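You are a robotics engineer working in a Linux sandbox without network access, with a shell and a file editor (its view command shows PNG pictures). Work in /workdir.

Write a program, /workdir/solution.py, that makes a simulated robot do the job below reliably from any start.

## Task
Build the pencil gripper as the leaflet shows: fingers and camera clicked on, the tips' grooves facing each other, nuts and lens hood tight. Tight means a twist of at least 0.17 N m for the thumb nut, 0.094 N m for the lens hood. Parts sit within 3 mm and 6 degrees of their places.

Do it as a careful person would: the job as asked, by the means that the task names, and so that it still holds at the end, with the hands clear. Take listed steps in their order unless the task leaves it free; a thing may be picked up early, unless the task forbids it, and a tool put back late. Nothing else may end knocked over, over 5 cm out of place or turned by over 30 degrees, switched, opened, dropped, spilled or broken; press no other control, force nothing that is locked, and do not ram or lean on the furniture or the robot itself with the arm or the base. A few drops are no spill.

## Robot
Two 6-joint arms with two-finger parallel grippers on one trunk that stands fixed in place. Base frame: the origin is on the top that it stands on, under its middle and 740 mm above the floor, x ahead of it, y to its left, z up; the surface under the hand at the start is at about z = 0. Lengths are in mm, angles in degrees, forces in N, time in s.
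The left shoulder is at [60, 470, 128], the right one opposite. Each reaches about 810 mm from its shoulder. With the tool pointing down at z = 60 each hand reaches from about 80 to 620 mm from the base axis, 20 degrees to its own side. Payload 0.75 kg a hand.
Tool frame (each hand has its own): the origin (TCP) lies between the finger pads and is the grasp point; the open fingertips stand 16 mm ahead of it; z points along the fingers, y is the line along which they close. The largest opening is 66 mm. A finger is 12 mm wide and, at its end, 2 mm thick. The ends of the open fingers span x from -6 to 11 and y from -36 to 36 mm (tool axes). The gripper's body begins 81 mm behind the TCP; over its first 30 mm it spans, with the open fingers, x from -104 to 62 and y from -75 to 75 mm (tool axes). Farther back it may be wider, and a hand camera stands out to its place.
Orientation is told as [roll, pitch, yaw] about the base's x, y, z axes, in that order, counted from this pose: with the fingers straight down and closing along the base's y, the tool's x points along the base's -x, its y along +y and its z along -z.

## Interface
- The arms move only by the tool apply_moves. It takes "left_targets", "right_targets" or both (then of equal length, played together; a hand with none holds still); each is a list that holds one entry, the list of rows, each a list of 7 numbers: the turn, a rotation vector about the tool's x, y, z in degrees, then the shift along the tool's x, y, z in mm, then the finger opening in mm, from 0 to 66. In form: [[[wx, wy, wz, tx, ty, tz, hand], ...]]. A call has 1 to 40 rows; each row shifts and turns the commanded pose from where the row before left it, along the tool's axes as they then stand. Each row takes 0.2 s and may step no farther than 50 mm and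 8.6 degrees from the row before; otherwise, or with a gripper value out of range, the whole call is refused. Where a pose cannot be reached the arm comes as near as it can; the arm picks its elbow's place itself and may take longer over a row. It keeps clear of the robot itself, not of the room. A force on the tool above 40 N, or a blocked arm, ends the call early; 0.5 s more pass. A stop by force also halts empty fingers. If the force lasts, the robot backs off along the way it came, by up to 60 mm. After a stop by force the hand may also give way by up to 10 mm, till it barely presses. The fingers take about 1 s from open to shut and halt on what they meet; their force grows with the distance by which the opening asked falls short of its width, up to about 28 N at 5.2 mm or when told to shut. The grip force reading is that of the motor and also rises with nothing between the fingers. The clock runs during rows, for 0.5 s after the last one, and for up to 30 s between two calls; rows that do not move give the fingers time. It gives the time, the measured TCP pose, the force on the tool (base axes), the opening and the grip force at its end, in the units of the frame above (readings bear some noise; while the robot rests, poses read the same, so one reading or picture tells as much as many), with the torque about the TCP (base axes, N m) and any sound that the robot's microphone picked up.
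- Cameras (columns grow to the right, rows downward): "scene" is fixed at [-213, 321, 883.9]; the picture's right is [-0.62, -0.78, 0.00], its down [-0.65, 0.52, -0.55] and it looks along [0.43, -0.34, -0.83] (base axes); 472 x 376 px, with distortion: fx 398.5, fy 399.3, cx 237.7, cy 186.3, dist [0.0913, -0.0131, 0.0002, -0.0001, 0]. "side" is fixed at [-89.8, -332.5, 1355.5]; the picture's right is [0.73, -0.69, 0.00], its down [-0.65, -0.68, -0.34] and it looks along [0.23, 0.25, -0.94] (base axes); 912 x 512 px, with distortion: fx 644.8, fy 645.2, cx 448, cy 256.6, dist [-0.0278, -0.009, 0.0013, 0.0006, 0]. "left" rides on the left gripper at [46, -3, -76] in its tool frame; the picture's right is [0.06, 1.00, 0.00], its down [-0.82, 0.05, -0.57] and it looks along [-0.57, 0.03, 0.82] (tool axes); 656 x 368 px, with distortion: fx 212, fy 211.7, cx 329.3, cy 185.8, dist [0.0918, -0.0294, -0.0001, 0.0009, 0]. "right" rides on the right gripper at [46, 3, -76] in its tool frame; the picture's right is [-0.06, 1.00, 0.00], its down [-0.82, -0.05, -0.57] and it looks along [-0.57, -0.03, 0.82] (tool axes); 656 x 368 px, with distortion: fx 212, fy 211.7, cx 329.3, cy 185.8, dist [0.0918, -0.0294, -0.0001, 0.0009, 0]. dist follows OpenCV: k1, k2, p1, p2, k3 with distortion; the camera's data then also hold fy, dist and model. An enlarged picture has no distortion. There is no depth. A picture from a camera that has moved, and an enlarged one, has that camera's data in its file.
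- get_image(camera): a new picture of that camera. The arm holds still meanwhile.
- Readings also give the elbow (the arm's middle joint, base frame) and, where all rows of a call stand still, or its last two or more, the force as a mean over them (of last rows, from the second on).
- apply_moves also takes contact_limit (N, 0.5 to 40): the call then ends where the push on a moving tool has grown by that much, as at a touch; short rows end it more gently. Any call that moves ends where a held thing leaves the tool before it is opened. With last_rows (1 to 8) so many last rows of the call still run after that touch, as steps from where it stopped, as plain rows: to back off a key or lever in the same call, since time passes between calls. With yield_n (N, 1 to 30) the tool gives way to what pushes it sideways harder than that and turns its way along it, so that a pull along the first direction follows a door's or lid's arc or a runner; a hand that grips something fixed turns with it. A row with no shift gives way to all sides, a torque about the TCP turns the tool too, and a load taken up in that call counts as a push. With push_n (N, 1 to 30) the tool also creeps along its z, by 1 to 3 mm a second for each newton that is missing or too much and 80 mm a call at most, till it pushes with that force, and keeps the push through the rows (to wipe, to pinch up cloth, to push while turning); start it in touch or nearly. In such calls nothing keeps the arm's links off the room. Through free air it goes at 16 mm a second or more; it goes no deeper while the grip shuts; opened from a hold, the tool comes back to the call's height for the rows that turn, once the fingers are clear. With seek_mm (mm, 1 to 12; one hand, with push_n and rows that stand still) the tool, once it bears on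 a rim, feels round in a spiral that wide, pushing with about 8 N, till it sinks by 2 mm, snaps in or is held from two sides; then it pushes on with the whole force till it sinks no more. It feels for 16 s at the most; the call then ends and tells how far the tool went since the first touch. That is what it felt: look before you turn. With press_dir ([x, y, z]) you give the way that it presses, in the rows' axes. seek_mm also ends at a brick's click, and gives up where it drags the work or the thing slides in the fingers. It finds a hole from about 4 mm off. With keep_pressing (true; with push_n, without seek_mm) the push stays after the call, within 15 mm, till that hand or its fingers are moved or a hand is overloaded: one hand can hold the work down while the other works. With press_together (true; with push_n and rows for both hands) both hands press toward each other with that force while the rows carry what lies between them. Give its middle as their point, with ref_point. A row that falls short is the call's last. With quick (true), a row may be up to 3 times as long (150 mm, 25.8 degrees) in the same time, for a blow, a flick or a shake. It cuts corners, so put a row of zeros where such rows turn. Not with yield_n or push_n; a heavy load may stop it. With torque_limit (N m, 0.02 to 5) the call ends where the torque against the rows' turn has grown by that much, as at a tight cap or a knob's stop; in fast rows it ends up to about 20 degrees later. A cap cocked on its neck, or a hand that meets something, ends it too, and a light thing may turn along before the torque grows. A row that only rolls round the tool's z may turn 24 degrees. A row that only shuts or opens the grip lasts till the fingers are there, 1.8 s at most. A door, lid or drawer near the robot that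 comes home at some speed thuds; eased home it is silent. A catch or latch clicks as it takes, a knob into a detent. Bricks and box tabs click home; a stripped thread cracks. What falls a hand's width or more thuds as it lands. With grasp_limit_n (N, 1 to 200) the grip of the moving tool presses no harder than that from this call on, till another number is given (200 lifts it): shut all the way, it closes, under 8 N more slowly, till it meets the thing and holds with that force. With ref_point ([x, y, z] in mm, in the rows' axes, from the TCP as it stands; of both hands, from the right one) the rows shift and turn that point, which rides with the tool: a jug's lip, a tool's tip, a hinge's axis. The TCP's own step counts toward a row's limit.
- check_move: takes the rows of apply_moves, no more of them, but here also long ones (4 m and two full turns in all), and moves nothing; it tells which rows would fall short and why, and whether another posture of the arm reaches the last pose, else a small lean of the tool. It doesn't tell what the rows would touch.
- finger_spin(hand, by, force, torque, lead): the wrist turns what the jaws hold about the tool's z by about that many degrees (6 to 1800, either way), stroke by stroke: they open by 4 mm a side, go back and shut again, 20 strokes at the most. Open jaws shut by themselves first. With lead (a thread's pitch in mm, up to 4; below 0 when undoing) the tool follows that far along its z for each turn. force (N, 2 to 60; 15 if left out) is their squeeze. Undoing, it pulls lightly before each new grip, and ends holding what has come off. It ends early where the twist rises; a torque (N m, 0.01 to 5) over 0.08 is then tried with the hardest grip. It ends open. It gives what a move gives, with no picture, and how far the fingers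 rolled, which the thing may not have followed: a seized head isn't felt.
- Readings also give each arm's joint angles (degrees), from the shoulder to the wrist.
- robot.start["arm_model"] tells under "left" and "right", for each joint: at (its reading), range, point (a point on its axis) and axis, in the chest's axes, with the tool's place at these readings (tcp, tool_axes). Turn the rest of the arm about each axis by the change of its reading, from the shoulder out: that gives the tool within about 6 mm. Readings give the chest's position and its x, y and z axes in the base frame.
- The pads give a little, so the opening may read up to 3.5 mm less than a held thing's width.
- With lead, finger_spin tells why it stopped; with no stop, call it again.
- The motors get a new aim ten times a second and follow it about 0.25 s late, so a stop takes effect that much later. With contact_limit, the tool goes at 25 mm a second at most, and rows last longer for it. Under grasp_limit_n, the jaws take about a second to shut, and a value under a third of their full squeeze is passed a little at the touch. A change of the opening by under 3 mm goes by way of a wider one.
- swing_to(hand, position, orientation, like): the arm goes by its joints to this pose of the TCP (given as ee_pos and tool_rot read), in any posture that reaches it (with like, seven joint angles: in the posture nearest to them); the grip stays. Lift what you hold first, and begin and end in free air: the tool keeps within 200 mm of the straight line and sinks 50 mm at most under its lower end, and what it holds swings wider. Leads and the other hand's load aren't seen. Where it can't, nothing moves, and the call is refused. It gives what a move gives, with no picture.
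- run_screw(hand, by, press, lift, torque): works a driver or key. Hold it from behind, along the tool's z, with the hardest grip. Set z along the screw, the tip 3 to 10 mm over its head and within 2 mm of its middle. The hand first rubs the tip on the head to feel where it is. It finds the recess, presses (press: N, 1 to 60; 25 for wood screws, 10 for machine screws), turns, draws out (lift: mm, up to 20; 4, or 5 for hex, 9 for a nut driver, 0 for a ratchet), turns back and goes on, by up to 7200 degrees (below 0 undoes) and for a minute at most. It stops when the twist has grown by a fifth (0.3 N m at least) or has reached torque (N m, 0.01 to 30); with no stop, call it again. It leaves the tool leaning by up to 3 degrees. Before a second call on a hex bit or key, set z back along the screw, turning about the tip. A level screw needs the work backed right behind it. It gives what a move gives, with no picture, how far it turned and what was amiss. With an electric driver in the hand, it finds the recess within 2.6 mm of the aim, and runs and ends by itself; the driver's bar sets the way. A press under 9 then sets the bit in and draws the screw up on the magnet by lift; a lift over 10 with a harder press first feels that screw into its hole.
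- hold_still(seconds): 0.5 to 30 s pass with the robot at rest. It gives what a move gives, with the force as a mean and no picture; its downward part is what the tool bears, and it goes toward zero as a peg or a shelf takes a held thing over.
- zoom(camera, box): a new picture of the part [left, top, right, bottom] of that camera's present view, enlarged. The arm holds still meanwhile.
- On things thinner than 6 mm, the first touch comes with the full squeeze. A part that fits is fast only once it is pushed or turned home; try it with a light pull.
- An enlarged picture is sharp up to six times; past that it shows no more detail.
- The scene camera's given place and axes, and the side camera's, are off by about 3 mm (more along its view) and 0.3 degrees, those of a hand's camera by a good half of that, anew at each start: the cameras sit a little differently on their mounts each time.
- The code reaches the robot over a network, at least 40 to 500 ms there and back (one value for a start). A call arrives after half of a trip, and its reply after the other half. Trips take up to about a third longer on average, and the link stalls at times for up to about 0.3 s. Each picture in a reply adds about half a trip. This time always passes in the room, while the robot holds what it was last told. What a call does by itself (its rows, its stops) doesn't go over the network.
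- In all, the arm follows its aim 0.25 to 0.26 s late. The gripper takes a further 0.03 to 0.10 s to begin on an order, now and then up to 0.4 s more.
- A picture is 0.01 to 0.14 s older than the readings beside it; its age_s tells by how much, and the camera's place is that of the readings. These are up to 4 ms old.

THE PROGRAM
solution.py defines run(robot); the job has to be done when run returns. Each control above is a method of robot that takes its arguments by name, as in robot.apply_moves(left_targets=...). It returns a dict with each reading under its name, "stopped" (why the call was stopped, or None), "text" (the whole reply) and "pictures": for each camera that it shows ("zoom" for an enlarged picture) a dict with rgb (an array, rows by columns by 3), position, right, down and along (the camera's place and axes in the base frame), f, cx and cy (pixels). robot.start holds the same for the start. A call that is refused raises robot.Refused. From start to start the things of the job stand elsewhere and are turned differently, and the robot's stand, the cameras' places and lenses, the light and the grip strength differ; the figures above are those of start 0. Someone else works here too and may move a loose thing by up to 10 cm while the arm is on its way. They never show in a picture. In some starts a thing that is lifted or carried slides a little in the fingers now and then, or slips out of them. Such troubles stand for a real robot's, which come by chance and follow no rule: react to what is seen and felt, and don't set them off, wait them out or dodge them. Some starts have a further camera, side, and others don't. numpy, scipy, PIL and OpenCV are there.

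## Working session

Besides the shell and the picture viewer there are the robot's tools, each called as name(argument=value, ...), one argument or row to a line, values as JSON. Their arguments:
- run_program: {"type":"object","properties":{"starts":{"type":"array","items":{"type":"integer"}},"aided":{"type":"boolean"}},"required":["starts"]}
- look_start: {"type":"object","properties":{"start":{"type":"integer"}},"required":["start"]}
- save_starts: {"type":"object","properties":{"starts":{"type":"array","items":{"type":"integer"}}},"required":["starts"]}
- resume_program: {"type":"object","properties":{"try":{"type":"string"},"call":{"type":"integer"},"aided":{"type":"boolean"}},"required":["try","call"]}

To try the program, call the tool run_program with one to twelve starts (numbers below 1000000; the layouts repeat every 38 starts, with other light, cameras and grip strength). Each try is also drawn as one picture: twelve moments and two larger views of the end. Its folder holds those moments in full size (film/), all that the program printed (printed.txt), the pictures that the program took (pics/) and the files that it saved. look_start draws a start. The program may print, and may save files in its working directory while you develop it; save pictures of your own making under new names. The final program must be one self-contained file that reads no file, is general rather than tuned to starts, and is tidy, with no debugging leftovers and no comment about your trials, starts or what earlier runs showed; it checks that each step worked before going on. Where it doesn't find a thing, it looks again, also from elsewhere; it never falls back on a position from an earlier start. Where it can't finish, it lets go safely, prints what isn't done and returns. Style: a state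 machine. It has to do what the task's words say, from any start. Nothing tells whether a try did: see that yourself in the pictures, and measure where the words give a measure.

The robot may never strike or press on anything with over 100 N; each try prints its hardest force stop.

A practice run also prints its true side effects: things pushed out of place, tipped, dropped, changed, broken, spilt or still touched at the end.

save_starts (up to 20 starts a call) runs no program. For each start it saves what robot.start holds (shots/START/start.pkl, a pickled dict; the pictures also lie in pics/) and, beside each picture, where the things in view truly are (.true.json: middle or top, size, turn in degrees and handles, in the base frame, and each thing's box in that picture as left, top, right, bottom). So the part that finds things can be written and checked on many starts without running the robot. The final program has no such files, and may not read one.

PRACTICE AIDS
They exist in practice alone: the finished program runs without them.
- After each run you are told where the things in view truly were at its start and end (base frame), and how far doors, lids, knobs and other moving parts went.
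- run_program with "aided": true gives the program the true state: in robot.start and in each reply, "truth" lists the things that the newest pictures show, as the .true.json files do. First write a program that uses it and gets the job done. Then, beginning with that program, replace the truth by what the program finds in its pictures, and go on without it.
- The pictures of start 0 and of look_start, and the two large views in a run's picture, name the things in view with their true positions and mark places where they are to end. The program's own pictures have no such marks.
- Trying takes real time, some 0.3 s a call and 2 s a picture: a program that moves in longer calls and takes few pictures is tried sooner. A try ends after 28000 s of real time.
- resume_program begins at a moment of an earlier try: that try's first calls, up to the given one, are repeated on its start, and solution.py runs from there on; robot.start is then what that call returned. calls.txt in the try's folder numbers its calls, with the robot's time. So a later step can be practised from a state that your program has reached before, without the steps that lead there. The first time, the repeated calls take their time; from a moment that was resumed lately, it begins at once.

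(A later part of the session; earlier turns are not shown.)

```bash
cd /workdir/dev; cat p_job.py
```

```text
from p_plan import *

# ---------------------------------------------------------------- the job

PATIENCE, DOUBTS = 12, 3
ROWS, COLUMNS = (300, 420, 180, 540, 60), (-400, -230, -60, 60, 230, 400)
PITCH_RADIUS, PRESSES = 12.0, (5, 8, 11, 14, 17)
SEATED = spread([0.7, 0.7, 1.5], [1.0, 1.0, 1.5])
ASTRAY = [(SAME, spread([3, 3, 6], [5, 5, 10])), (SAME, spread([5, 5, 15], [12, 12, 10]))]


class Job:
    """The state machine. Each state is a method that returns the next one."""

    def __init__(self, robot):
        self.cell = Cell(robot)
        self.base, self.mounted, self.errand = None, {}, None
        self.begin_step()

    def run(self):
        state = self.survey
        while state is not None:
            try:
                state = state()
            except (Trouble, self.cell.link.robot.Refused) as trouble:
                state = self.recover(trouble)

    # ---- what is known

    def begin_step(self):
        self.troubles, self.failures, self.shunned, self.refuted = 0, 0, [], []
        self.lost, self.last_seen, self.clicks = None, np.array([ROWS[0], 0.0]), self.cell.link.clicks
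        self.fastened = self.on_thread = self.suspect = False

    def remaining(self):
        return [step for step in STEPS if step not in self.mounted]

    @property
    def step(self):
        return self.remaining()[0]

    def needed(self, kind):
        return 1 if kind is BASE else sum(step.kind is kind for step in self.remaining())

    def loose(self, kind):
        return [thing for thing in self.cell.lying() if thing.kind is kind]

    def lacking(self, kind):
        return len(self.loose(kind)) < self.needed(kind)

    def wanted(self):
        """The kind that has to be found before the job goes on, if any."""
        return next((kind for kind in (BASE, self.lost, self.step.kind) if kind and self.lacking(kind)), None)

    def unsure(self):
        return [kind for kind in KINDS if sum(thing.score > SURE for thing in self.loose(kind)) < self.needed(kind)]

    def forget(self, part):
        self.lost, self.last_seen = part.kind, part.middle()[:2]
        self.refuted.append((part.kind, self.last_seen))
        self.cell.things.remove(part)
        part.held = False

    def was_refuted(self, kind, place):
        return sum(other is kind and norm(old - place[:2]) < 15 for other, old in self.refuted) >= DOUBTS

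    def prune(self):
        """Keeps the best sightings of each kind, but no poor one that was refuted or lies on the leaflet.
        What lies far from the base is likely to belong to other work."""
        def credit(thing):
            distance = min((norm(thing.middle() - base.middle()) for base in self.loose(BASE)), default=0)
            return thing.score - max(0, distance - 460) / 300

        for kind in KINDS:
            things = sorted(self.loose(kind), key=credit, reverse=True)
            kept = [thing for thing in things if credit(thing) > SURE or credit(thing) > FOUND and (thing.propped or not (
                self.cell.ground.walled(thing.middle()) or self.was_refuted(kind, thing.middle())))]
            self.cell.things = [thing for thing in self.cell.things if thing not in things or thing in kept[:self.needed(kind)]]

    def seat(self):
        """Where the part of this step belongs, going by how the parts that take it have come to sit."""
        step = self.step
        seat = step.seat
        if step.on is not None:
            mouth = at(*step.lead[:2], step.entry)
            found = self.mounted[STEPS[step.on]].local @ inv(STEPS[step.on].seat) @ seat @ mouth
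            seat = at(*found[:2, 3], seat[2, 3] + step.entry, yaw_of(seat if step.kind is PINION else found)) @ inv(mouth)
        if step.kind is JAW:
            pinion = next(part for part in self.mounted.values() if part.kind is PINION).local
            seat = seat @ at(x=(inv(seat) @ pinion)[0, 3] - PITCH_RADIUS * wrap(yaw_of(pinion), 30) * DEG)
        return self.base.pose() @ seat

    def place(self):
        """Where the errand's part is to end."""
        return (self.seat() if self.errand.spot is None else self.errand.spot) @ self.errand.put.turn

    def target(self, height):
        """The tool's pose that has the held part this high over its place."""
        return raised(self.place(), height) @ inv(self.errand.part.local)

    def height(self):
        lead = self.step.lead
        return carry(self.errand.part.pose(), lead)[2] - carry(self.place(), lead)[2]

    def plan(self, parts, hold=None):
        """Makes the best errand for one of the parts the present one: to its seat if it is its turn, else out of the way."""
        errands = []
        for part in parts:
            planner = Planner(self.cell, self.shunned, part, hold)
            errands.append(planner.to_seat(self.step, self.seat(), 10 * self.suspect) if part.kind is self.step.kind else planner.out_of_the_way())
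        errands = sorted(filter(None, errands), key=lambda errand: errand.cost - 20 * errand.part.propped)
        if errands:
            self.errand = errands[0]
        return bool(errands)

    def neighbours(self, parts):
        """The loose parts that may be in the fingers' way to these, the nearest first."""
        points = np.concatenate([carry(part.pose(), lattice(part.kind.low, part.kind.high, 8)) for part in parts])
        gaps = {thing: cdist(thing.corners()[:, :2], points[:, :2]).min()
                for thing in self.cell.lying() if thing not in parts and thing is not self.base and not thing.resting}
        return sorted((thing for thing in gaps if gaps[thing] < 45), key=gaps.get)

    # ---- getting about

    def travel(self, arm, T, opening=None, room=0.0):
        """Takes the hand through free air to the pose, or as near as the arm's length allows. What it holds is carried low."""
        goal = joints_near(arm, T)
        if goal is None:
            raise Trouble('a pose is out of reach')
        points, gap, slope = [hand_points(arm.width), hand_points(arm.width if opening is None else opening)], 18, 0.2
        for load in (thing for thing in self.cell.things if thing.held and thing.parent is arm.tool):
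            points.append(carry(load.local, lattice(load.kind.low, load.kind.high, 8)))
            gap, slope = 14 + 0.12 * load.kind.radius, 0.8
        legs = route(arm, goal, terrain_of(self.cell), np.concatenate(points), gap + room, slope)
        if not (arm.glide(legs, 28, opening=opening, rest=2) if legs else arm.play([], opening, rest=3)):
            raise Trouble('a move was stopped')
        arm.resync()

    def rise(self, arm, height):
        if not arm.glide([[arm.joints] + upright_leg(arm, arm.pose(), height)], 8):
            raise Trouble('the way up was stopped')

    def park(self, *arms):
        for arm in arms:
            home = at(380, -440 * arm.sign, 285) @ DOWN
            if norm(arm.pose()[:3, 3] - home[:3, 3]) > 30:
                self.travel(arm, home)

    def clear_for(self, arm):
        self.park(*(other for other in self.cell.arms if other is not arm))

    def watch(self, arm, spot, distance, **how):
        """Brings the arm's camera over the spot, if it can."""
        T = viewpoint(arm, np.array(spot), distance, terrain_of(self.cell), **how)
        if T is not None:
            self.clear_for(arm)
            self.travel(arm, T, WIDEST)
        return T is not None

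    def nearest_arm(self, spot):
        return self.cell.arms[int(spot[1] < 0)]

    # ---- finding the parts

    def survey(self):
        """Both hands pass over their sides of the table."""
        cell, views = self.cell, []
        for arm in cell.arms:
            arm.eye.see_fingers()
            self.travel(arm, raised(arm.pose(), max(0, 285 - arm.pose()[2, 3])))
        for arm in cell.arms:
            for x in ROWS:
                if self.watch(arm, (x, -230 * arm.sign, 0), 380, lowest=275):
                    views.append((arm, arm.joints, arm.eye.panorama()))
                    see_again(arm.eye, views[-1][2])
                    scan(arm.eye, views[-1][2], self.unsure())
        self.prune()
        for arm, joints, picture in views:
            cell.ground.mark(arm.eye, picture, arm.pose_at(joints) @ arm.camera.local @ picture.turn)
        self.prune()
        return self.choose

    def search(self):
        """Looks for what is needed next, however it lies: where it was last seen, on the base, and then all over the table."""
        kind, (x, y) = self.wanted(), self.last_seen
        spots = [(x, y), *(base.middle()[:2] for base in self.loose(BASE)), (x - 110, y), (x + 110, y)]
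        spots += sorted(itertools.product((0, *ROWS, 620), COLUMNS), key=lambda spot: norm((spot - self.last_seen) * (1, 0.4)))
        for x, y in spots:
            arm = self.nearest_arm((x, y))
            if self.watch(arm, (x, -arm.sign * np.clip(abs(y), 60, 400), 0), 380, lowest=275):
                picture = arm.eye.panorama()
                moved = [thing for thing in see_again(arm.eye, picture) if thing is not self.base]
                for thing in moved:
                    thing.score = min(thing.score, CLEAR)
                tipped = [kind, *(thing.kind for thing in moved)]
                scan(arm.eye, picture, [each for each in KINDS if each in tipped or self.lacking(each)], tipped)
                self.prune()
                camera = arm.eye.place(picture)
                self.cell.ground.mark(arm.eye, picture, camera)
                if self.base and kind in self.unsure():
                    self.look_closer(arm, picture, kind)
                    self.cell.ground.mark(arm.eye, picture, camera)
                if not self.lacking(kind):
                    return self.choose
        self.troubles, self.refuted, self.lost = self.troubles + PATIENCE // 2, [], None
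        raise Trouble(f'the {kind.name} was not found')

    def look_closer(self, arm, picture, kind):
        """Studies the doubtful sightings of the part, and the places where it may be lying on other things."""
        doubtful = [thing for thing in self.loose(kind) if thing.score <= SURE and arm.eye.in_view(picture, thing) > 0]
        self.cell.things = [thing for thing in self.cell.things if thing not in doubtful]
        terrain = terrain_of(self.cell, known_only=True)
        guesses = [(thing.score, thing.pose()) for thing in doubtful]
        guesses += [(each.score, each.T) for each in propped_guesses(arm.eye, picture, kind, terrain)]
        for _, T in sorted(guesses, key=lambda guess: -guess[0]):
            middle = carry(T, kind.centre)
            if (kind in self.unsure() and norm(middle - self.base.middle()) < 520 and not self.was_refuted(kind, middle)
                    and self.watch(arm, middle, 210) and not study(arm.eye, kind, T, terrain)):
                self.refuted += [(kind, middle[:2])] * DOUBTS
        self.prune()

    def calibrate(self):
        """Each hand looks at the base from two sides, which shows how its arm's readings err."""
        base = self.loose(BASE)[0]
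        guesses = [(at(yaw=180), on_table(base.pose(), 5, 3))]
        for arm in self.cell.arms[::-1]:
            for yaw, distance in ((0, 240), (90 * arm.sign, 200)):
                if self.watch(arm, carry(base.pose(), (0, 0, 40)), distance, yaw=yaw):
                    picture = arm.eye.aim(base.corners(), 20)
                    if not arm.eye.see(picture, base, fit=arm.eye.refit(picture, base, guesses)):
                        self.forget(base)
                        raise Trouble('the base is not where it seemed to be')
        self.base = base
        return self.choose

    # ---- taking a part

    def choose(self):
        self.errand = None
        if not self.remaining() or self.troubles > PATIENCE:
            return self.finish
        if self.base is None and not self.lacking(BASE):
            return self.calibrate
        if self.wanted():
            return self.search
        if self.suspect:
            return self.inspect
        parts = self.loose(self.step.kind)
        if self.plan(parts) or any(self.plan([thing]) for thing in self.neighbours(parts)):
            return self.approach
        for part in parts:
            self.forget(part)
        self.troubles += 2
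        raise Trouble(f'no way was found to take the {self.step.kind.name} to its seat')

    def approach(self):
        """Looks at the part from close by, till the hand is over the place where it is best taken."""
        for _ in range(6):
            arm, part, aim = self.errand.arm, self.errand.part, self.errand.grasp_pose()
            self.clear_for(arm)
            self.travel(arm, raised(aim, 45), WIDEST)
            if not confirm(arm.eye, part):
                self.forget(part)
                raise Trouble(f'the {part.kind.name} is not where it was')
            if not self.plan([part]):
                break
            if self.errand.arm is arm and nearness(aim, self.errand.grasp_pose()) > 0.4:
                if arm.reaches(self.errand.grasp_pose(), self.errand.take.opening):
                    return self.grasp
                self.shunned += [(arm, self.errand.grasp_pose())] * 2
                self.plan([part])
        self.shunned.append((arm, aim))
        raise Trouble(f'the hand does not get to the {part.kind.name}')

    def grasp(self):
        errand = self.errand
        arm, part, tool = errand.arm, errand.part, errand.grasp_pose()
        along_pads = unit(np.cross(tool[:3, 1], np.cross((0, 0, 1), tool[:3, 1])))
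        down = upright_leg(arm, pose(-5 * along_pads) @ tool, 45, along_pads)[::-1]
        if not (arm.glide([[arm.joints, down[0]]], 8, opening=errand.take.opening, rest=3) and arm.glide([down], 8)):
            raise Trouble(f'the way down to the {part.kind.name} was stopped')
        arm.settle(tool, carry(tool, (0, 0, 16)), (1.0, 1.0, 1.2, 2, 2, 2), tries=6)
        arm.grip(0)
        if not self.grip_fits():
            self.shunned.append((arm, tool))
            raise Trouble(f'the grip on the {part.kind.name} is not as wide as it should be')
        self.cell.take_up(part, arm, errand.take.turn, errand.hold.tool)
        if part.propped and part.kind is self.step.kind and self.has_entered():
            return self.insert
        self.rise(arm, 22)
        return self.review

    def has_entered(self):
        """Whether the held part is already on its way into its seat, and at the first try; if so the errand ends there."""
        step, errand = self.step, self.errand
        turn = min(step.kind.turns, key=lambda turn: norm(twist_between(self.seat() @ turn, errand.part.pose())[3:]))
        off = twist_between(self.seat() @ turn, errand.part.pose())
        if step.kind.threaded or self.failures or norm(off[:2]) > 4 or off[2] > step.entry - 3 or norm(off[3:]) > 15 * DEG:
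            return False
        errand.spot, errand.put = None, Stance(0, turn, errand.take.opening)
        return True

    def holding(self):
        self.errand.arm.grip(0)
        return self.errand.arm.width > 1.5
< truncated lines 306-367 >
...rand.arm, errand.part
        if not (arm.move(self.target(3), 6) and arm.move(self.target(-2), 3, rest=3, free=False)):
            raise Trouble('the way down to the table was stopped')
        shift = part.middle() - carry(self.place(), part.kind.centre)
        arm.grip(errand.put.opening)
        part.put_down(None, at(*shift[:2]) @ self.place(), on_table(self.place(), 1.5, 3))
        self.rise(arm, 45)
        return self.choose

    def lay_aside(self):
        """Lowers a part whose pose in the hand is unknown or of no use onto a free place, leaning so that it
        rather comes to lie upright, and lets it lie as it will."""
        arm, part, terrain = self.errand.arm, self.errand.part, terrain_of(self.cell)
        roll = max((0, 35, -35), key=lambda roll: (DOWN[:3, :3] @ rot((roll * DEG, 0, 0)) @ part.local[:3, 2])[2] - abs(roll) / 90)
        tool = DOWN @ pose(turn=rot((roll * DEG, 0, 0)))
        depth = -min(carry(tool @ part.local, part.kind.shape.corners())[:, 2].min() + 2, carry(tool, hand_points(WIDEST))[:, 2].min() - 3)
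        for place in free_places(terrain, part.kind.radius + 25):
            low = at(*place, depth) @ tool
            if strain(arm, low) < 1 and terrain.clearance(carry(low, hand_points(WIDEST)), 12) > 0:
                self.travel(arm, raised(low, part.kind.radius + 15), room=part.kind.radius)
                arm.move(low, 4, free=False, contact_limit=9)
                break
        arm.grip(arm.width + 16)
        self.forget(part)
        self.refuted = []
        self.rise(arm, 45)
        return self.choose

    # ---- mounting it

    def align(self):
        arm, step = self.errand.arm, self.step
        tolerance = (step.play, step.play, 2.5, 1.0, 1.0, 0.45 if step.kind.radius > 30 else 1.0)
        if not arm.move(self.target(step.entry + 6), 5):
            raise Trouble('a move was stopped')
        for attempt in range(4):
            goal = self.target(step.entry - 0.5)
            if not arm.settle(goal, carry(goal @ self.errand.part.local, step.lead), tolerance, 5.5) and attempt:
                break
            self.sight_seat(12)
            if self.has_slid():
                return self.rethink
        arm.dip(self.height() - step.entry + 3)
        if self.height() > step.entry - 1:
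            arm.dip(3)
        return self.insert

    def lower(self, height):
        self.errand.arm.move(self.target(height), 4, rest=3, free=False)

    def insert(self):
        """Lowers the part till it bears; where it catches on the way, it is wiggled."""
        step, stalls = self.step, 0
        while self.height() > step.bears + (2.5 if stalls else 1.2):
            before = self.height()
            self.lower(max(before - 8, step.bears - 4 - 2 * stalls))
            if before - self.height() < 0.4:
                stalls += 1
                if stalls > 3:
                    raise Trouble(f'the {step.kind.name} does not go in')
                self.wiggle(1.0 + stalls)
        return self.press

    def wiggle(self, radius):
        """Circles the command while the part bears lightly on what stops it."""
        arm, centre = self.errand.arm, self.target(self.height() - 3)
        angles = np.linspace(0, 4 * np.pi, 17)
        path = [arm.joints_for(pose(radius * np.sin(t / 4) * np.array([np.cos(t), np.sin(t), 0])) @ centre) for t in angles]
        arm.follow([q for q in path if q is not None] or [arm.joints], rest=3, free=False)

    def press(self):
        """Presses the part home, and one that clicks harder and harder till it does."""
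        step = self.step
        for depth in PRESSES:
            self.lower(self.height() - depth)
            self.fastened = step.clicks and self.cell.link.clicks > self.clicks
            if self.height() < -3.2 and not self.fastened:
                raise Trouble(f'the {step.kind.name} has gone down beside its seat')
            if self.fastened or not step.clicks:
                return self.start_thread if step.kind.threaded else self.centre if step.kind in SLIDING else self.release
        raise Trouble(f'the {step.kind.name} does not click')

    def centre(self):
        """Pressing may have moved the jaws along their guide; the held part leads them back to the middle."""
        arm, part = self.errand.arm, self.errand.part
        start = (inv(self.base.pose()) @ part.pose())[0, 3]
        goal = about(self.base.pose(), at(x=self.step.seat[0, 3] - start)) @ arm.pose()
        arm.settle(goal, part.middle(), (0.9, 0.9, 2, 2, 2, 2), tries=5, free=False)
        moved = ((inv(self.base.pose()) @ part.pose())[0, 3] - start) * self.step.seat[0, 0]
        for step, other in self.mounted.items():
            other.local = other.local @ (at(x=moved) if step.kind in SLIDING else at(yaw=-moved / PITCH_RADIUS / DEG * (step.kind is PINION)))
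        return self.release

    def screwing_pose(self):
        """The tool on the thread's axis, turned as it is now."""
        arm = self.errand.arm
        return at(*self.seat()[:3, 3], yaw_of(arm.pose() @ DOWN)) @ at(z=self.step.kind.grips[0][2] + 12) @ DOWN

    def roll_range(self):
        """From where to where the last joint may turn with the open fingers clear, in the sense that tightens."""
        arm, terrain, tool = self.errand.arm, terrain_of(self.cell), self.screwing_pose()
        here, points = arm.joints[5], hand_points(self.errand.hold.width + 8)
        for margin in (4, 1):
            ends = []
            for way in (-arm.sign, arm.sign):
                angle = here
                while abs(angle + 5 * way) < 160 and terrain.clearance(carry(tool @ at(yaw=arm.sign * (angle + 5 * way - here)), points), margin) > -1:
                    angle += 5 * way
                ends.append(angle)
            if abs(ends[1] - ends[0]) >= 45:
                break
        return ends

    def regrip(self, angle):
        """Opens, turns back to this angle, makes up for any drift of the hand, and shuts again."""
        arm, width = self.errand.arm, self.errand.hold.width
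        arm.play([], width + 8, rest=3)
        arm.roll(angle, 22)
        goal = self.screwing_pose()
        if arm.settle(goal, carry(goal, (0, 0, 12)), (1.1, 1.1, 2.0, 2, 2, 10), tries=5):
            arm.grip(width + 8)
        arm.play([], 0, rest=3)
        if arm.width < width - 4.5:
            raise Trouble(f'the fingers missed the {self.step.kind.name}')

    def start_thread(self):
        arm = self.errand.arm
        self.strokes, self.idle_twists, self.turned = self.roll_range(), [], 0.0
        arm.grip(0)
        arm.roll(self.strokes[1], 10, torque_limit=0.08)
        if not self.holding():
            raise Trouble(f'the {self.step.kind.name} has left the hand')
        arm.grip(self.errand.hold.width + 8)
        self.leave_in_seat()
        self.on_thread = True
        return self.run_down

    def run_down(self):
        """Turns the part stroke by stroke till the twist rises."""
        arm, (first, last) = self.errand.arm, self.strokes
        while self.turned < 12 * 360:
            self.regrip(first)
            self.turned += max(abs(last - first), 20)
            if not arm.roll(last, 10, torque_limit=0.08):
                return self.tighten
            self.idle_twists.append(arm.twist)
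        self.on_thread = False
        raise Trouble(f'the {self.step.kind.name} does not come tight')

    def tighten(self):
        """Turns on in small steps till the twist is well over what is asked, or as high as the fingers can give."""
        arm, (first, last), tight = self.errand.arm, self.strokes, self.step.kind.tight
        friction, stroke = np.clip(np.median(self.idle_twists or [0.05]), 0, 0.15), min(75, abs(last - first))
        for _ in range(4):
            self.regrip(first)
            twists = [0.0, 0.0]
            for angle in np.linspace(first, first + arm.sign * stroke, int(stroke / 3) + 2)[1:]:
                arm.roll(angle, 4)
                twists.append(arm.twist - friction)
                self.fastened = np.mean(twists[-3:]) > 1.2 * tight + 0.035
                if self.fastened:
                    return self.leave_thread
            if np.mean(twists[-5:]) < 0.4 * tight:
                return self.run_down
        self.fastened = np.mean(twists[-5:]) > tight
        if not self.fastened:
            raise Trouble(f'the fingers slip on the {self.step.kind.name}')
        return self.leave_thread

    def leave_thread(self):
        """Lets go without a pull. If what carries the thread was heard to come out of its catch, it is pressed home first."""
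        arm = self.errand.arm
        for depth in PRESSES:
            if self.cell.link.clicks < self.clicks:
                arm.move(raised(arm.pose(), -depth), 4, rest=3, free=False)
                arm.grip(0)
        arm.play([], self.errand.put.opening, rest=3)
        return self.release

    def leave_in_seat(self):
        self.errand.part.put_down(self.base, inv(self.base.pose()) @ self.seat(), SEATED + self.step.free)

    def release(self):
        self.errand.arm.grip(self.errand.put.opening)
        self.leave_in_seat()
        self.rise(self.errand.arm, 45)
        return self.verify

    # ---- checking it

    def examine(self, arm, step, part, yaws):
        """Looks at a part on the base, from here (None) or with the hand turned so, till it shows in its seat.
        Tells whether it does; None if it doesn't show at all."""
        expected, astray = part.local, None
        for yaw in yaws:
            if yaw is None or self.watch(arm, part.middle(), 190, yaw=yaw, oblique=20):
                picture = arm.eye.aim(part.corners(), 20)
                arm.eye.see(picture, self.base, 0.5)
                fit = arm.eye.refit(picture, part, [], ASTRAY)
                proved = proof(picture, part.shape().placed(fit.T), arm.eye.screen(picture, [part])) > PROVED
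                if proved and arm.eye.see(picture, part, 0.5, fit) and part.local[2, 3] > step.seat[2, 3] - 4:
                    if (abs(twist_between(step.seat, part.local)) < step.slack * (1 + 0.05 * self.troubles)).all():
                        return True
                    astray = part.local
                part.put(self.base, expected, SEATED + step.free)
        if astray is not None:
            part.put(self.base, astray, spread(2, 3))
        return None if astray is None else False

    def unseat(self, part, shown):
        """Makes a loose part of one that is not fast in its seat."""
        if shown is None:
            self.forget(part)
        else:
            part.put_down(None, part.pose(), spread(2, 3), propped=True)
            part.score = SURE

    def verify(self):
        arm, part, step = self.errand.arm, self.errand.part, self.step
        self.travel(arm, arm.pose(), WIDEST)
        seated = self.examine(arm, step, part, (None, 0, 70 * arm.sign))
        if self.fastened or seated and not step.fastens:
            self.mounted[step] = part
            self.bed_down(step, part)
            self.begin_step()
            return self.choose
        if self.on_thread and seated is not None:
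            return self.return_to_thread
        self.on_thread = False
        self.unseat(part, seated)
        self.errand = None
        raise Trouble(f'the {step.kind.name} is not fast in its seat')

    def bed_down(self, step, part):
        """A part in its seat lies at the seat's height, and a plate lies level."""
        level = at(*part.local[:2, 3], step.seat[2, 3], yaw_of(part.local))
        sureness = np.diag(np.r_[0, 0, 1 / 0.25, np.ones(2) * (step.kind in PLATES) / (0.2 * DEG), 0] ** 2)
        self.cell.estimate.learn(self.base, part, level, sureness, np.zeros(6), 0)

    def inspect(self):
        """After a part would not go in, looks whether what lies open to view of the loosely mounted parts still sits right."""
        self.suspect, terrain = False, terrain_of(self.cell)
        for step, part in list(self.mounted.items())[::-1]:
            if not step.fastens and (terrain.gaps(part.corners(), 1) > -1.5).mean() > 0.25:
                arm = self.nearest_arm(part.middle())
                if self.examine(arm, step, part, (0, 70 * arm.sign)) is False:
                    del self.mounted[step]
                    self.unseat(part, False)
                    break
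        return self.choose

    # ---- trouble and the end

    def recover(self, trouble):
        print(trouble)
        self.troubles += 1
        if self.troubles > PATIENCE + 4:
            return self.let_go
        return self.choose if self.errand is None else self.back_off

    def back_off(self):
        """Lifts the hand clear. With the part still in it, it tries again, or by way of the table; else the part is looked for."""
        errand = self.errand
        arm, part = errand.arm, errand.part
        at_seat = errand.spot is None and errand.put is not None and self.near_base(part)
        if part.held and not self.fastened and self.holding():
            self.failures += 1
            self.rise(arm, np.clip(self.step.hover - self.height(), 10, 90) if at_seat else 15)
            if self.troubles > PATIENCE or self.failures % 4 == 0 or not self.grip_fits():
                return self.lay_aside
            if self.failures % 4 == 3 and at_seat:
                self.suspect = True
                self.shunned.append((arm, self.target(0)))
                return self.rethink
            return self.review
        if part.held and at_seat:
            self.suspect = not self.fastened
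            self.leave_in_seat()
        elif part.parent is not self.base and part in self.cell.things:
            self.forget(part)
        arm.grip(max(arm.opening or arm.width + 6, errand.hold.width + 5))
        self.rise(arm, 45)
        return self.verify if part.parent is self.base and part in self.cell.things and self.troubles <= PATIENCE else self.choose

    def near_base(self, part):
        return norm((part.middle() - self.base.middle())[:2]) < 100

    def return_to_thread(self):
        """Brings the open hand down round the part on its thread again."""
        arm = self.errand.arm
        tool = self.seat() @ self.errand.put.turn @ self.errand.hold.tool
        self.travel(arm, raised(tool, 45), self.errand.hold.width + 8)
        arm.move(self.screwing_pose(), 5)
        return self.run_down

    def finish(self):
        self.park(*self.cell.arms)
        return self.report

    def let_go(self):
        """The last resort: opens the hands and draws them up, as far as the robot will."""
        for arm in self.cell.arms:
            with contextlib.suppress(Trouble, self.cell.link.robot.Refused):
                arm.grip(arm.width + 12)
                self.rise(arm, 60)
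        return self.report

    def report(self):
        left = [step.kind.name for step in self.remaining()]
        print('not mounted: ' + ', '.join(left) if left else 'the gripper is built')


def run(robot):
    Job(robot).run()
```

```bash
cd /workdir/dev; sed -n 300,372p p_job.py; cat p_arm.py
```

```text
        errand.spot, errand.put = None, Stance(0, turn, errand.take.opening)
        return True

    def holding(self):
        self.errand.arm.grip(0)
        return self.errand.arm.width > 1.5

    def grip_fits(self):
        """Whether the fingers are as far apart as the hold asks; the pads give a little."""
        return -4.5 < self.errand.arm.width - self.errand.hold.width < 1.5

    def sight(self, margin, swings=()):
        """Looks at the held part, which may have slid between the pads, or swung by one of these angles."""
        eye, part = self.errand.arm.eye, self.errand.part
        picture = eye.aim(part.corners(), margin)
        part.loosen(in_hand(part, 0.15, 0.4))
        if eye.strays(picture, part) > 2:
            part.loosen(in_hand(part, 4, 10))
        swings = [(about(inv(part.local) @ PADS, pitched(angle)), in_hand(part, 8, 25)) for angle in swings]
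        if not eye.see(picture, part, fit=eye.refit(picture, part, [(SAME, in_hand(part, 4, 10))], swings)):
            raise Trouble(f'the {part.kind.name} is not seen in the hand')
        return picture

    def sight_seat(self, margin, moved=0.1):
        """Looks at the held part and at what takes it, which may have moved by this share of its freedom to slide or turn."""
        eye, picture = self.errand.arm.eye, self.sight(margin)
        steps = [step for step in STEPS if step in self.mounted and step.kind in PLATES][-1:]
        steps += [step for index, step in enumerate(STEPS) if index == self.step.on or self.step.kind is JAW and step.kind is PINION]
        eye.see(picture, self.base, 0.5)
        for step in dict.fromkeys(steps):
            part = self.mounted[step]
            part.loosen(moved * step.free)
            eye.see(picture, part, 0.5, eye.refit(picture, part, [], [(SAME, 3 * step.free + SEATED)] if step.free.any() else []))

    def has_slid(self):
        slid = twist_between(self.errand.hold.tool, inv(self.errand.part.local))
        return norm(slid[:3]) > 3 or norm(slid[3:]) > 4 * DEG

    def review(self):
        self.sight(15, (0, 60, -60, 120, -120, 180))
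        return self.rethink if self.has_slid() else self.carry

    def rethink(self):
        """Plans anew with the part as it now sits in the hand."""
        part = self.errand.part
        return self.carry if self.plan([part], Hold(inv(part.local), self.errand.hold.width, 0)) else self.lay_aside

    def carry(self):
        """Brings the part over its place. It hides a tenon under it, so one that can slide is looked at from aside first."""
        errand, step = self.errand, self.step
        if errand.put is None:
            return self.lay_aside
        if errand.spot is not None:
            self.travel(errand.arm, self.target(20))
            self.sight(15)
            return self.rethink if self.has_slid() else self.set_down
        if step.kind in SLIDING and STEPS[step.on].kind in SLIDING:
            above = self.target(step.hover + 15)
            self.travel(errand.arm, pose(-28 * unit(above[:3, 0] * (1, 1, 0))) @ above)
            self.sight_seat(28, 1.0)
        if not self.has_slid():
            self.travel(errand.arm, self.target(step.hover))
            self.sight_seat(45)
        return self.rethink if self.has_slid() else self.align

    def set_down(self):
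        errand = self.errand
        arm, part = errand.arm, errand.part
        if not (arm.move(self.target(3), 6) and arm.move(self.target(-2), 3, rest=3, free=False)):
            raise Trouble('the way down to the table was stopped')
        shift = part.middle() - carry(self.place(), part.kind.centre)
        arm.grip(errand.put.opening)
        part.put_down(None, at(*shift[:2]) @ self.place(), on_table(self.place(), 1.5, 3))
from p_frames import *

# ---------------------------------------------------------------- arms

ELBOW, FOREARM, HAND = np.array([59.55, 0, 300]), 300.0, 199.85
UPPER, CRANK = norm(ELBOW), np.arctan2(ELBOW[0], ELBOW[2])
JOINT_RANGE = np.array([[-170, -100, 12, -170, 14, -171], [170, 68, 172, 170, 123, 171]])
JOINT_LAG = np.array([[-0.15, -2.2, -0.7, -0.3, -0.35, -0.25], [0.15, -0.2, 0.15, 0.3, 0.3, 0.25]])
LAG_RANGE = np.array([0.15, 0.9, 0.6, 0.25, 0.3, 0.25])
JOINT_SCATTER = np.array([0.08, 0.17, 0.25, 0.15, 0.15, 0.15])
WIDEST = 66.0


def linkage(sign, joints):
    """The tool's pose from the shoulder, and the twist of each joint."""
    q = np.asarray(joints) * DEG
    waist = rot((0, 0, sign * q[0]))
    elbow, forearm = waist @ rot((0, q[1], 0)) @ ELBOW, waist @ rot((0, q[1] + q[2], 0))
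    wrist, rolled = elbow + FOREARM * forearm[:, 2], forearm @ rot((0, 0, sign * q[3]))
    tool = rolled @ rot((0, q[4], 0)) @ rot((0, 0, sign * q[5]))
    axes = np.array([(0, 0, sign), waist[:, 1], waist[:, 1], sign * forearm[:, 2], rolled[:, 1], sign * tool[:, 2]])
    points = np.array([np.zeros(3), np.zeros(3), elbow, wrist, wrist, wrist])
    return pose(wrist + HAND * tool[:, 2], tool), np.c_[np.cross(points, axes), axes].T


def solve_joints(sign, T):
    """The joints that bring the tool from the shoulder to a pose, or to each of many; NaN beyond the arm's length."""
    wrist = T[..., :3, 3] - HAND * T[..., :3, 2]
    span, bearing = norm(wrist), np.arctan2(wrist[..., 1], wrist[..., 0])
    span = np.where((span > 20) & (span < UPPER + FOREARM), span, np.nan)
    lift = np.arctan2(norm(wrist[..., :2]), wrist[..., 2]) - np.arccos((UPPER ** 2 + span ** 2 - FOREARM ** 2) / (2 * UPPER * span))
    bend = np.arccos((span ** 2 - UPPER ** 2 - FOREARM ** 2) / (2 * UPPER * FOREARM))
    (cb, cp), (sb, sp) = np.cos([bearing, lift + bend]), np.sin([bearing, lift + bend])
    forearm = np.array([(cb * cp, sb * cp, -sp), (-sb, cb, 0 * cb), (cb * sp, sb * sp, cp)])
    M = np.einsum('ij...,...jk->ik...', forearm, T[..., :3, :3])
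    return np.stack([sign * bearing, lift - CRANK, bend + CRANK, sign * np.arctan2(M[1, 2], M[0, 2]),
                     np.arccos(np.clip(M[2, 2], -1, 1)), sign * np.arctan2(M[2, 1], -M[2, 0])], -1) / DEG


class Links(Frame):
    """The tool from the shoulder. Its errors are the offsets of the joints' readings."""

    def __init__(self, estimate, parent, sign):
        self.sign, self.read, self.offsets = sign, np.zeros(6), np.zeros(6)
        super().__init__(estimate, parent, np.eye(4), np.diag(np.array([1.2, 1.0, 1.0, 2.0, 2.0, 4.0]) * DEG) ** 2)

    def own_motion(self):
        return adjoint(self.parent.pose()) @ self.twists

    def correct(self, twist):
        self.offsets = self.offsets + twist / DEG
        self.local, self.twists = linkage(self.sign, self.read + self.offsets)


class Arm:
    """Moves one arm to true poses, making up for the errors of its readings and the friction of its joints."""

    def __init__(self, link, estimate, side):
        self.link, self.estimate, self.side = link, estimate, side
        self.sign = 1 if side == 'right' else -1
        self.shoulder = at(60, -470 * self.sign, 128.2)
        self.stand = Frame(estimate, None, self.shoulder, spread(2.5, 0.35))
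        self.links = Links(estimate, self.stand, self.sign)
        self.tool = Frame(estimate, self.links, np.eye(4), spread(0.25, 0.07))
        self.lag, self.opening = JOINT_LAG.copy(), WIDEST
        self.update(link.robot.start)
        self.command = self.resting()
        mount = inv(self.read_pose(self.joints)) @ Picture(link.robot.start['pictures'][side]).read
        self.mount, self.camera = mount, Frame(estimate, self.tool, mount, spread([1.3, 1.3, 2.5], 0.15))
        self.last_look = self.tool.pose()

    def read_pose(self, joints):
        return self.shoulder @ linkage(self.sign, joints)[0]

    def update(self, reply):
        """Takes the readings; the pose read sharpens the rounded joint angles."""
        q = np.delete(reply[self.side + '_joint angles'], 2)
        turn = Rotation.from_euler('xyz', reply[self.side + '_tool_rot'], degrees=True).as_matrix()
        T, twists = linkage(self.sign, q)
        scale = 1 / np.r_[[0.1] * 3, [0.05 * DEG] * 3]
        J = scale[:, None] * (adjoint(inv(T)) @ twists) * DEG
        miss = scale * twist_between(self.shoulder @ T, pose(reply[self.side + '_ee_pos'], turn) @ DOWN)
        self.joints = self.links.read = q + np.linalg.solve(J.T @ J + np.eye(6) / 0.035 ** 2, J.T @ miss)
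        self.links.correct(np.zeros(6))
        self.width = reply[self.side + '_gripper_width']
        self.force = np.array(reply.get(self.side + '_mean force', reply[self.side + '_contact_force']))
        self.twist = reply[self.side + '_wrist_torque'][2]

    def age(self):
        """What a look taught about the play of the arm holds only near the pose of that look."""
        moved = twist_between(self.last_look, self.tool.pose())
        kept = np.exp(-norm(moved[:3]) / 150 - norm(moved[3:]) / (60 * DEG))
        slot, cov = self.tool.slot, self.estimate.cov
        self.tool.local = twisted(np.eye(4), kept * twist_between(np.eye(4), self.tool.local))
        cov[slot] *= kept
        cov[:, slot] *= kept
        self.tool.loosen((1 - kept ** 2) * spread(0.25, 0.07))
        self.links.loosen(np.eye(6) * (0.01 * DEG) ** 2)
        self.last_look = self.tool.pose()

    def pose(self):
        return self.tool.pose()

    def solve(self, T):
        return wrap(solve_joints(self.sign, inv(self.stand.local) @ T @ inv(self.tool.local)) - self.links.offsets)

    def joints_for(self, T):
        q = self.solve(T)
        return q if (q > JOINT_RANGE[0]).all() and (q < JOINT_RANGE[1]).all() else None

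    def pose_at(self, joints):
        return self.stand.local @ linkage(self.sign, joints + self.links.offsets)[0] @ self.tool.local

    def play(self, commands, opening=None, rest=1, **limits):
        """Commands these joint angles row by row."""
        self.opening = self.opening if opening is None else float(np.clip(opening, 0, WIDEST))
        rows = []
        for q in commands:
            goal = self.read_pose(q)
            whole = twist_between(self.command, goal)
            for left in range(int(max(norm(whole[:3]) / 48, norm(whole[3:]) / (8.3 * DEG))) + 1, 0, -1):
                step = twist_between(self.command, goal) / left
                self.command = twisted(self.command, step)
                rows.append([*map(float, step[3:] / DEG), *map(float, step[:3]), self.opening])
        return self.send(rows, rest, **limits)

    def roll(self, to, pace, **limits):
        """Turns the last joint to this angle, by so many degrees a row; the others keep their command."""
        angle = float(to - self.joints[5]) * self.sign
        count = int(abs(angle) / pace) + 1
        self.command = self.command @ at(yaw=angle)
        return self.send([[0.0, 0.0, angle / count, 0.0, 0.0, 0.0, self.opening]] * count, 1, **limits)

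    def send(self, rows, rest, **limits):
        """Tells whether the arm got through the rows. A stop, or a row that falls short, changes the commanded pose."""
        rows, short = rows + [[0.0] * 6 + [self.opening]] * rest, False
        for first in range(0, len(rows), 40):
            reply = self.link.call('apply_moves', **{self.side + '_targets': [rows[first:first + 40]]}, **limits)
            short |= 'out of reach' in reply['text']
            if reply['stopped']:
                break
        done = not reply['stopped'] and not (short and norm((self.command - self.resting())[:3, 3]) > 20)
        if reply['stopped'] and 'torque_limit' in limits:
            self.command = self.read_pose(self.joints)
        elif reply['stopped'] or short:
            self.resync()
        if 'left the tool' in reply['text']:
            raise Trouble('a part has left the hand')
        return done

    def resting(self):
        """The command under which the joints stay as they are."""
        return self.read_pose(self.joints + self.lag.mean(0))

    def follow(self, path, opening=None, rest=1, free=True, **limits):
        """Leads the joints along the path, each commanded ahead by its lag in the way that it turns.
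        In free air it learns the lag of the joints that turn to the end."""
        before, lead, commands = self.joints, self.lag.mean(0), []
        closing = path[-1] - ([before] + path)[max(0, len(path) - 3)]
        for q in path:
            turning = abs(q - before) > 0.04
            lead = np.where(turning, np.where(q > before, self.lag[1], self.lag[0]), lead)
            before = np.where(turning, q, before)
            commands.append(q + lead)
        done = self.play(commands, opening, rest, **limits)
        if done and free and rest:
            self.learn_lag(path[-1], closing * (abs(closing) > 0.3))
        return done

    def learn_lag(self, goal, ways):
        self.lag[(ways > 0).astype(int), range(6)] += 0.35 * np.clip(goal - self.joints, -0.6, 0.6) * (ways != 0)
        self.lag = np.clip(self.lag, JOINT_LAG - LAG_RANGE, JOINT_LAG + LAG_RANGE)

    def paced(self, leg, pace):
        """Rows along a leg of joint angles, eased at both ends."""
        leg = np.array(leg)
        shifts = norm(np.diff([self.pose_at(q)[:3, 3] for q in leg], axis=0))
        along = np.r_[0, np.cumsum(np.maximum(shifts / pace, abs(np.diff(leg, axis=0)).max(1) / 6) + 1e-9)]
        t = np.linspace(0, 1, int(1.3 * along[-1]) + 2)[1:]
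        t = (t - 0.6 * np.sin(2 * np.pi * t) / (2 * np.pi)) * along[-1]
        return list(np.array([np.interp(t, along, column) for column in leg.T]).T)

    def glide(self, legs, pace, **how):
        return self.follow([q for leg in legs for q in self.paced(leg, pace)], **how)

    def move(self, goal, pace, **how):
        """A short, straight move."""
        here = self.pose()
        whole = twist_between(here, goal)
        leg = [self.joints_for(twisted(here, t * whole)) for t in np.linspace(0, 1, int(norm(whole[:3]) / 8) + 2)[1:]]
        if any(q is None for q in leg):
            raise Trouble('a pose is out of reach')
        return self.glide([[self.joints] + leg], pace, **how)

    def nudge(self, steps, free=True):
        """Turns some joints by these small steps while the others rest."""
        goal = self.joints + steps
        lead = np.where(steps == 0, self.lag.mean(0), np.where(steps > 0, self.lag[1], self.lag[0]))
        done = self.play([goal + lead], rest=2)
        if done and free:
            self.learn_lag(goal, steps)
        return done

    def dip(self, depth):
        """Lowers the tool by the shoulder alone, which keeps it best in line."""
        return self.nudge(np.eye(6)[1] * depth / -self.slopes(self.pose()[:3, 3])[2, 1], free=False)

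    def miss(self, goal, point):
        """How far the tool is from the goal at a point of the goal, in the base axes."""
        now = self.pose()
        held = carry(inv(goal), point)
        return np.r_[point - carry(now, held), Rotation.from_matrix(goal[:3, :3] @ now[:3, :3].T).as_rotvec() / DEG]

    def slopes(self, point):
        """How the point and the tool move for a degree of each joint."""
        J = adjoint(pose(-point)) @ self.links.own_motion()
        return np.r_[J[:3] * DEG, J[3:]]

    def offset(self, goal, point, tolerance, above):
        """How far, in tolerances, the tool is from where a dip of above mm would bring it to the goal,
        and how a degree of each joint changes that."""
        miss, J = self.miss(goal, point), self.slopes(carry(self.pose() @ inv(goal), point))
        after_dip = np.eye(6) - np.outer(J[:, 1] / J[2, 1] * (1, 1, 0, 1, 1, 1), np.eye(6)[2])
        return (after_dip @ miss + (0, 0, above, 0, 0, 0)) / tolerance, after_dip @ J / tolerance[:, None]

    def settle(self, goal, point, tolerance, above=0.0, tries=10, free=True):
        """Nudges as few joints as will do till the tool is within the tolerance (x, y, z, and degrees about them)."""
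        miss = self.miss(goal, point)
        if norm(miss[:3]) > 25 or norm(miss[3:]) > 15:
            raise Trouble('the hand is far from its goal')
        for attempt in range(tries):
            miss, J = self.offset(goal, point, np.array(tolerance), above)
            if max(norm(miss[:2]), abs(miss[2:]).max()) < 1 + 0.6 * attempt / tries:
                return attempt
            options = []
            for choice in range(1, 64):
                used = (choice >> np.arange(6)) % 2
                A = J * used
                steps = np.linalg.solve(A.T @ A + 0.05 * np.eye(6), A.T @ miss) * used
                left = miss - A @ steps
                options.append((norm(left[:2]) ** 2 + 0.6 * (left[2:] ** 4).sum() + 0.15 * ((A * JOINT_SCATTER) ** 2).sum(), steps))
            if not self.nudge(min(options, key=lambda option: option[0])[1], free):
                raise Trouble('a move was stopped')
        return tries

    def grip(self, opening, **limits):
        """Opens or shuts the fingers while the joints rest."""
        self.play([self.joints + self.lag.mean(0)], rest=0)
        return self.play([], opening, rest=3, **limits)

    def reaches(self, T, opening):
        """Whether the robot itself lets the tool go from here to T."""
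        step = twist_between(self.command, self.read_pose(self.joints_for(T)))
        reply = self.link.call('check_move', **{self.side + '_targets': [[[*map(float, step[3:] / DEG), *map(float, step[:3]), float(opening)]]]})
        return self.side + ' hand would fall short' not in reply

    def resync(self):
        """Rows only add to the commanded pose; a swing on the spot sets it anew."""
        self.command = self.resting()
        angles = Rotation.from_matrix((self.command @ DOWN)[:3, :3]).as_euler('xyz', degrees=True)
        with contextlib.suppress(self.link.robot.Refused):
            self.link.call('swing_to', hand=self.side, position=self.command[:3, 3].tolist(), orientation=angles.tolist(),
                           like=np.insert(self.joints, 2, 0).tolist())


class Trouble(Exception):
    """A step that went wrong."""


class Link:
    """Passes calls to the robot and its readings to the arms, and counts the catches that are heard to take or let go."""

    def __init__(self, robot):
        self.robot, self.arms, self.clicks = robot, [], 0

    def call(self, name, **arguments):
        reply = getattr(self.robot, name)(**arguments)
        for arm in self.arms:
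            if arm.side + '_joint angles' in reply:
                arm.update(reply)
        sounds = reply['text'].partition('heard:')[2].partition('\n')[0]
        self.clicks += sounds.count('snap') + sounds.count('click') - sounds.count('pop')
        return reply
```

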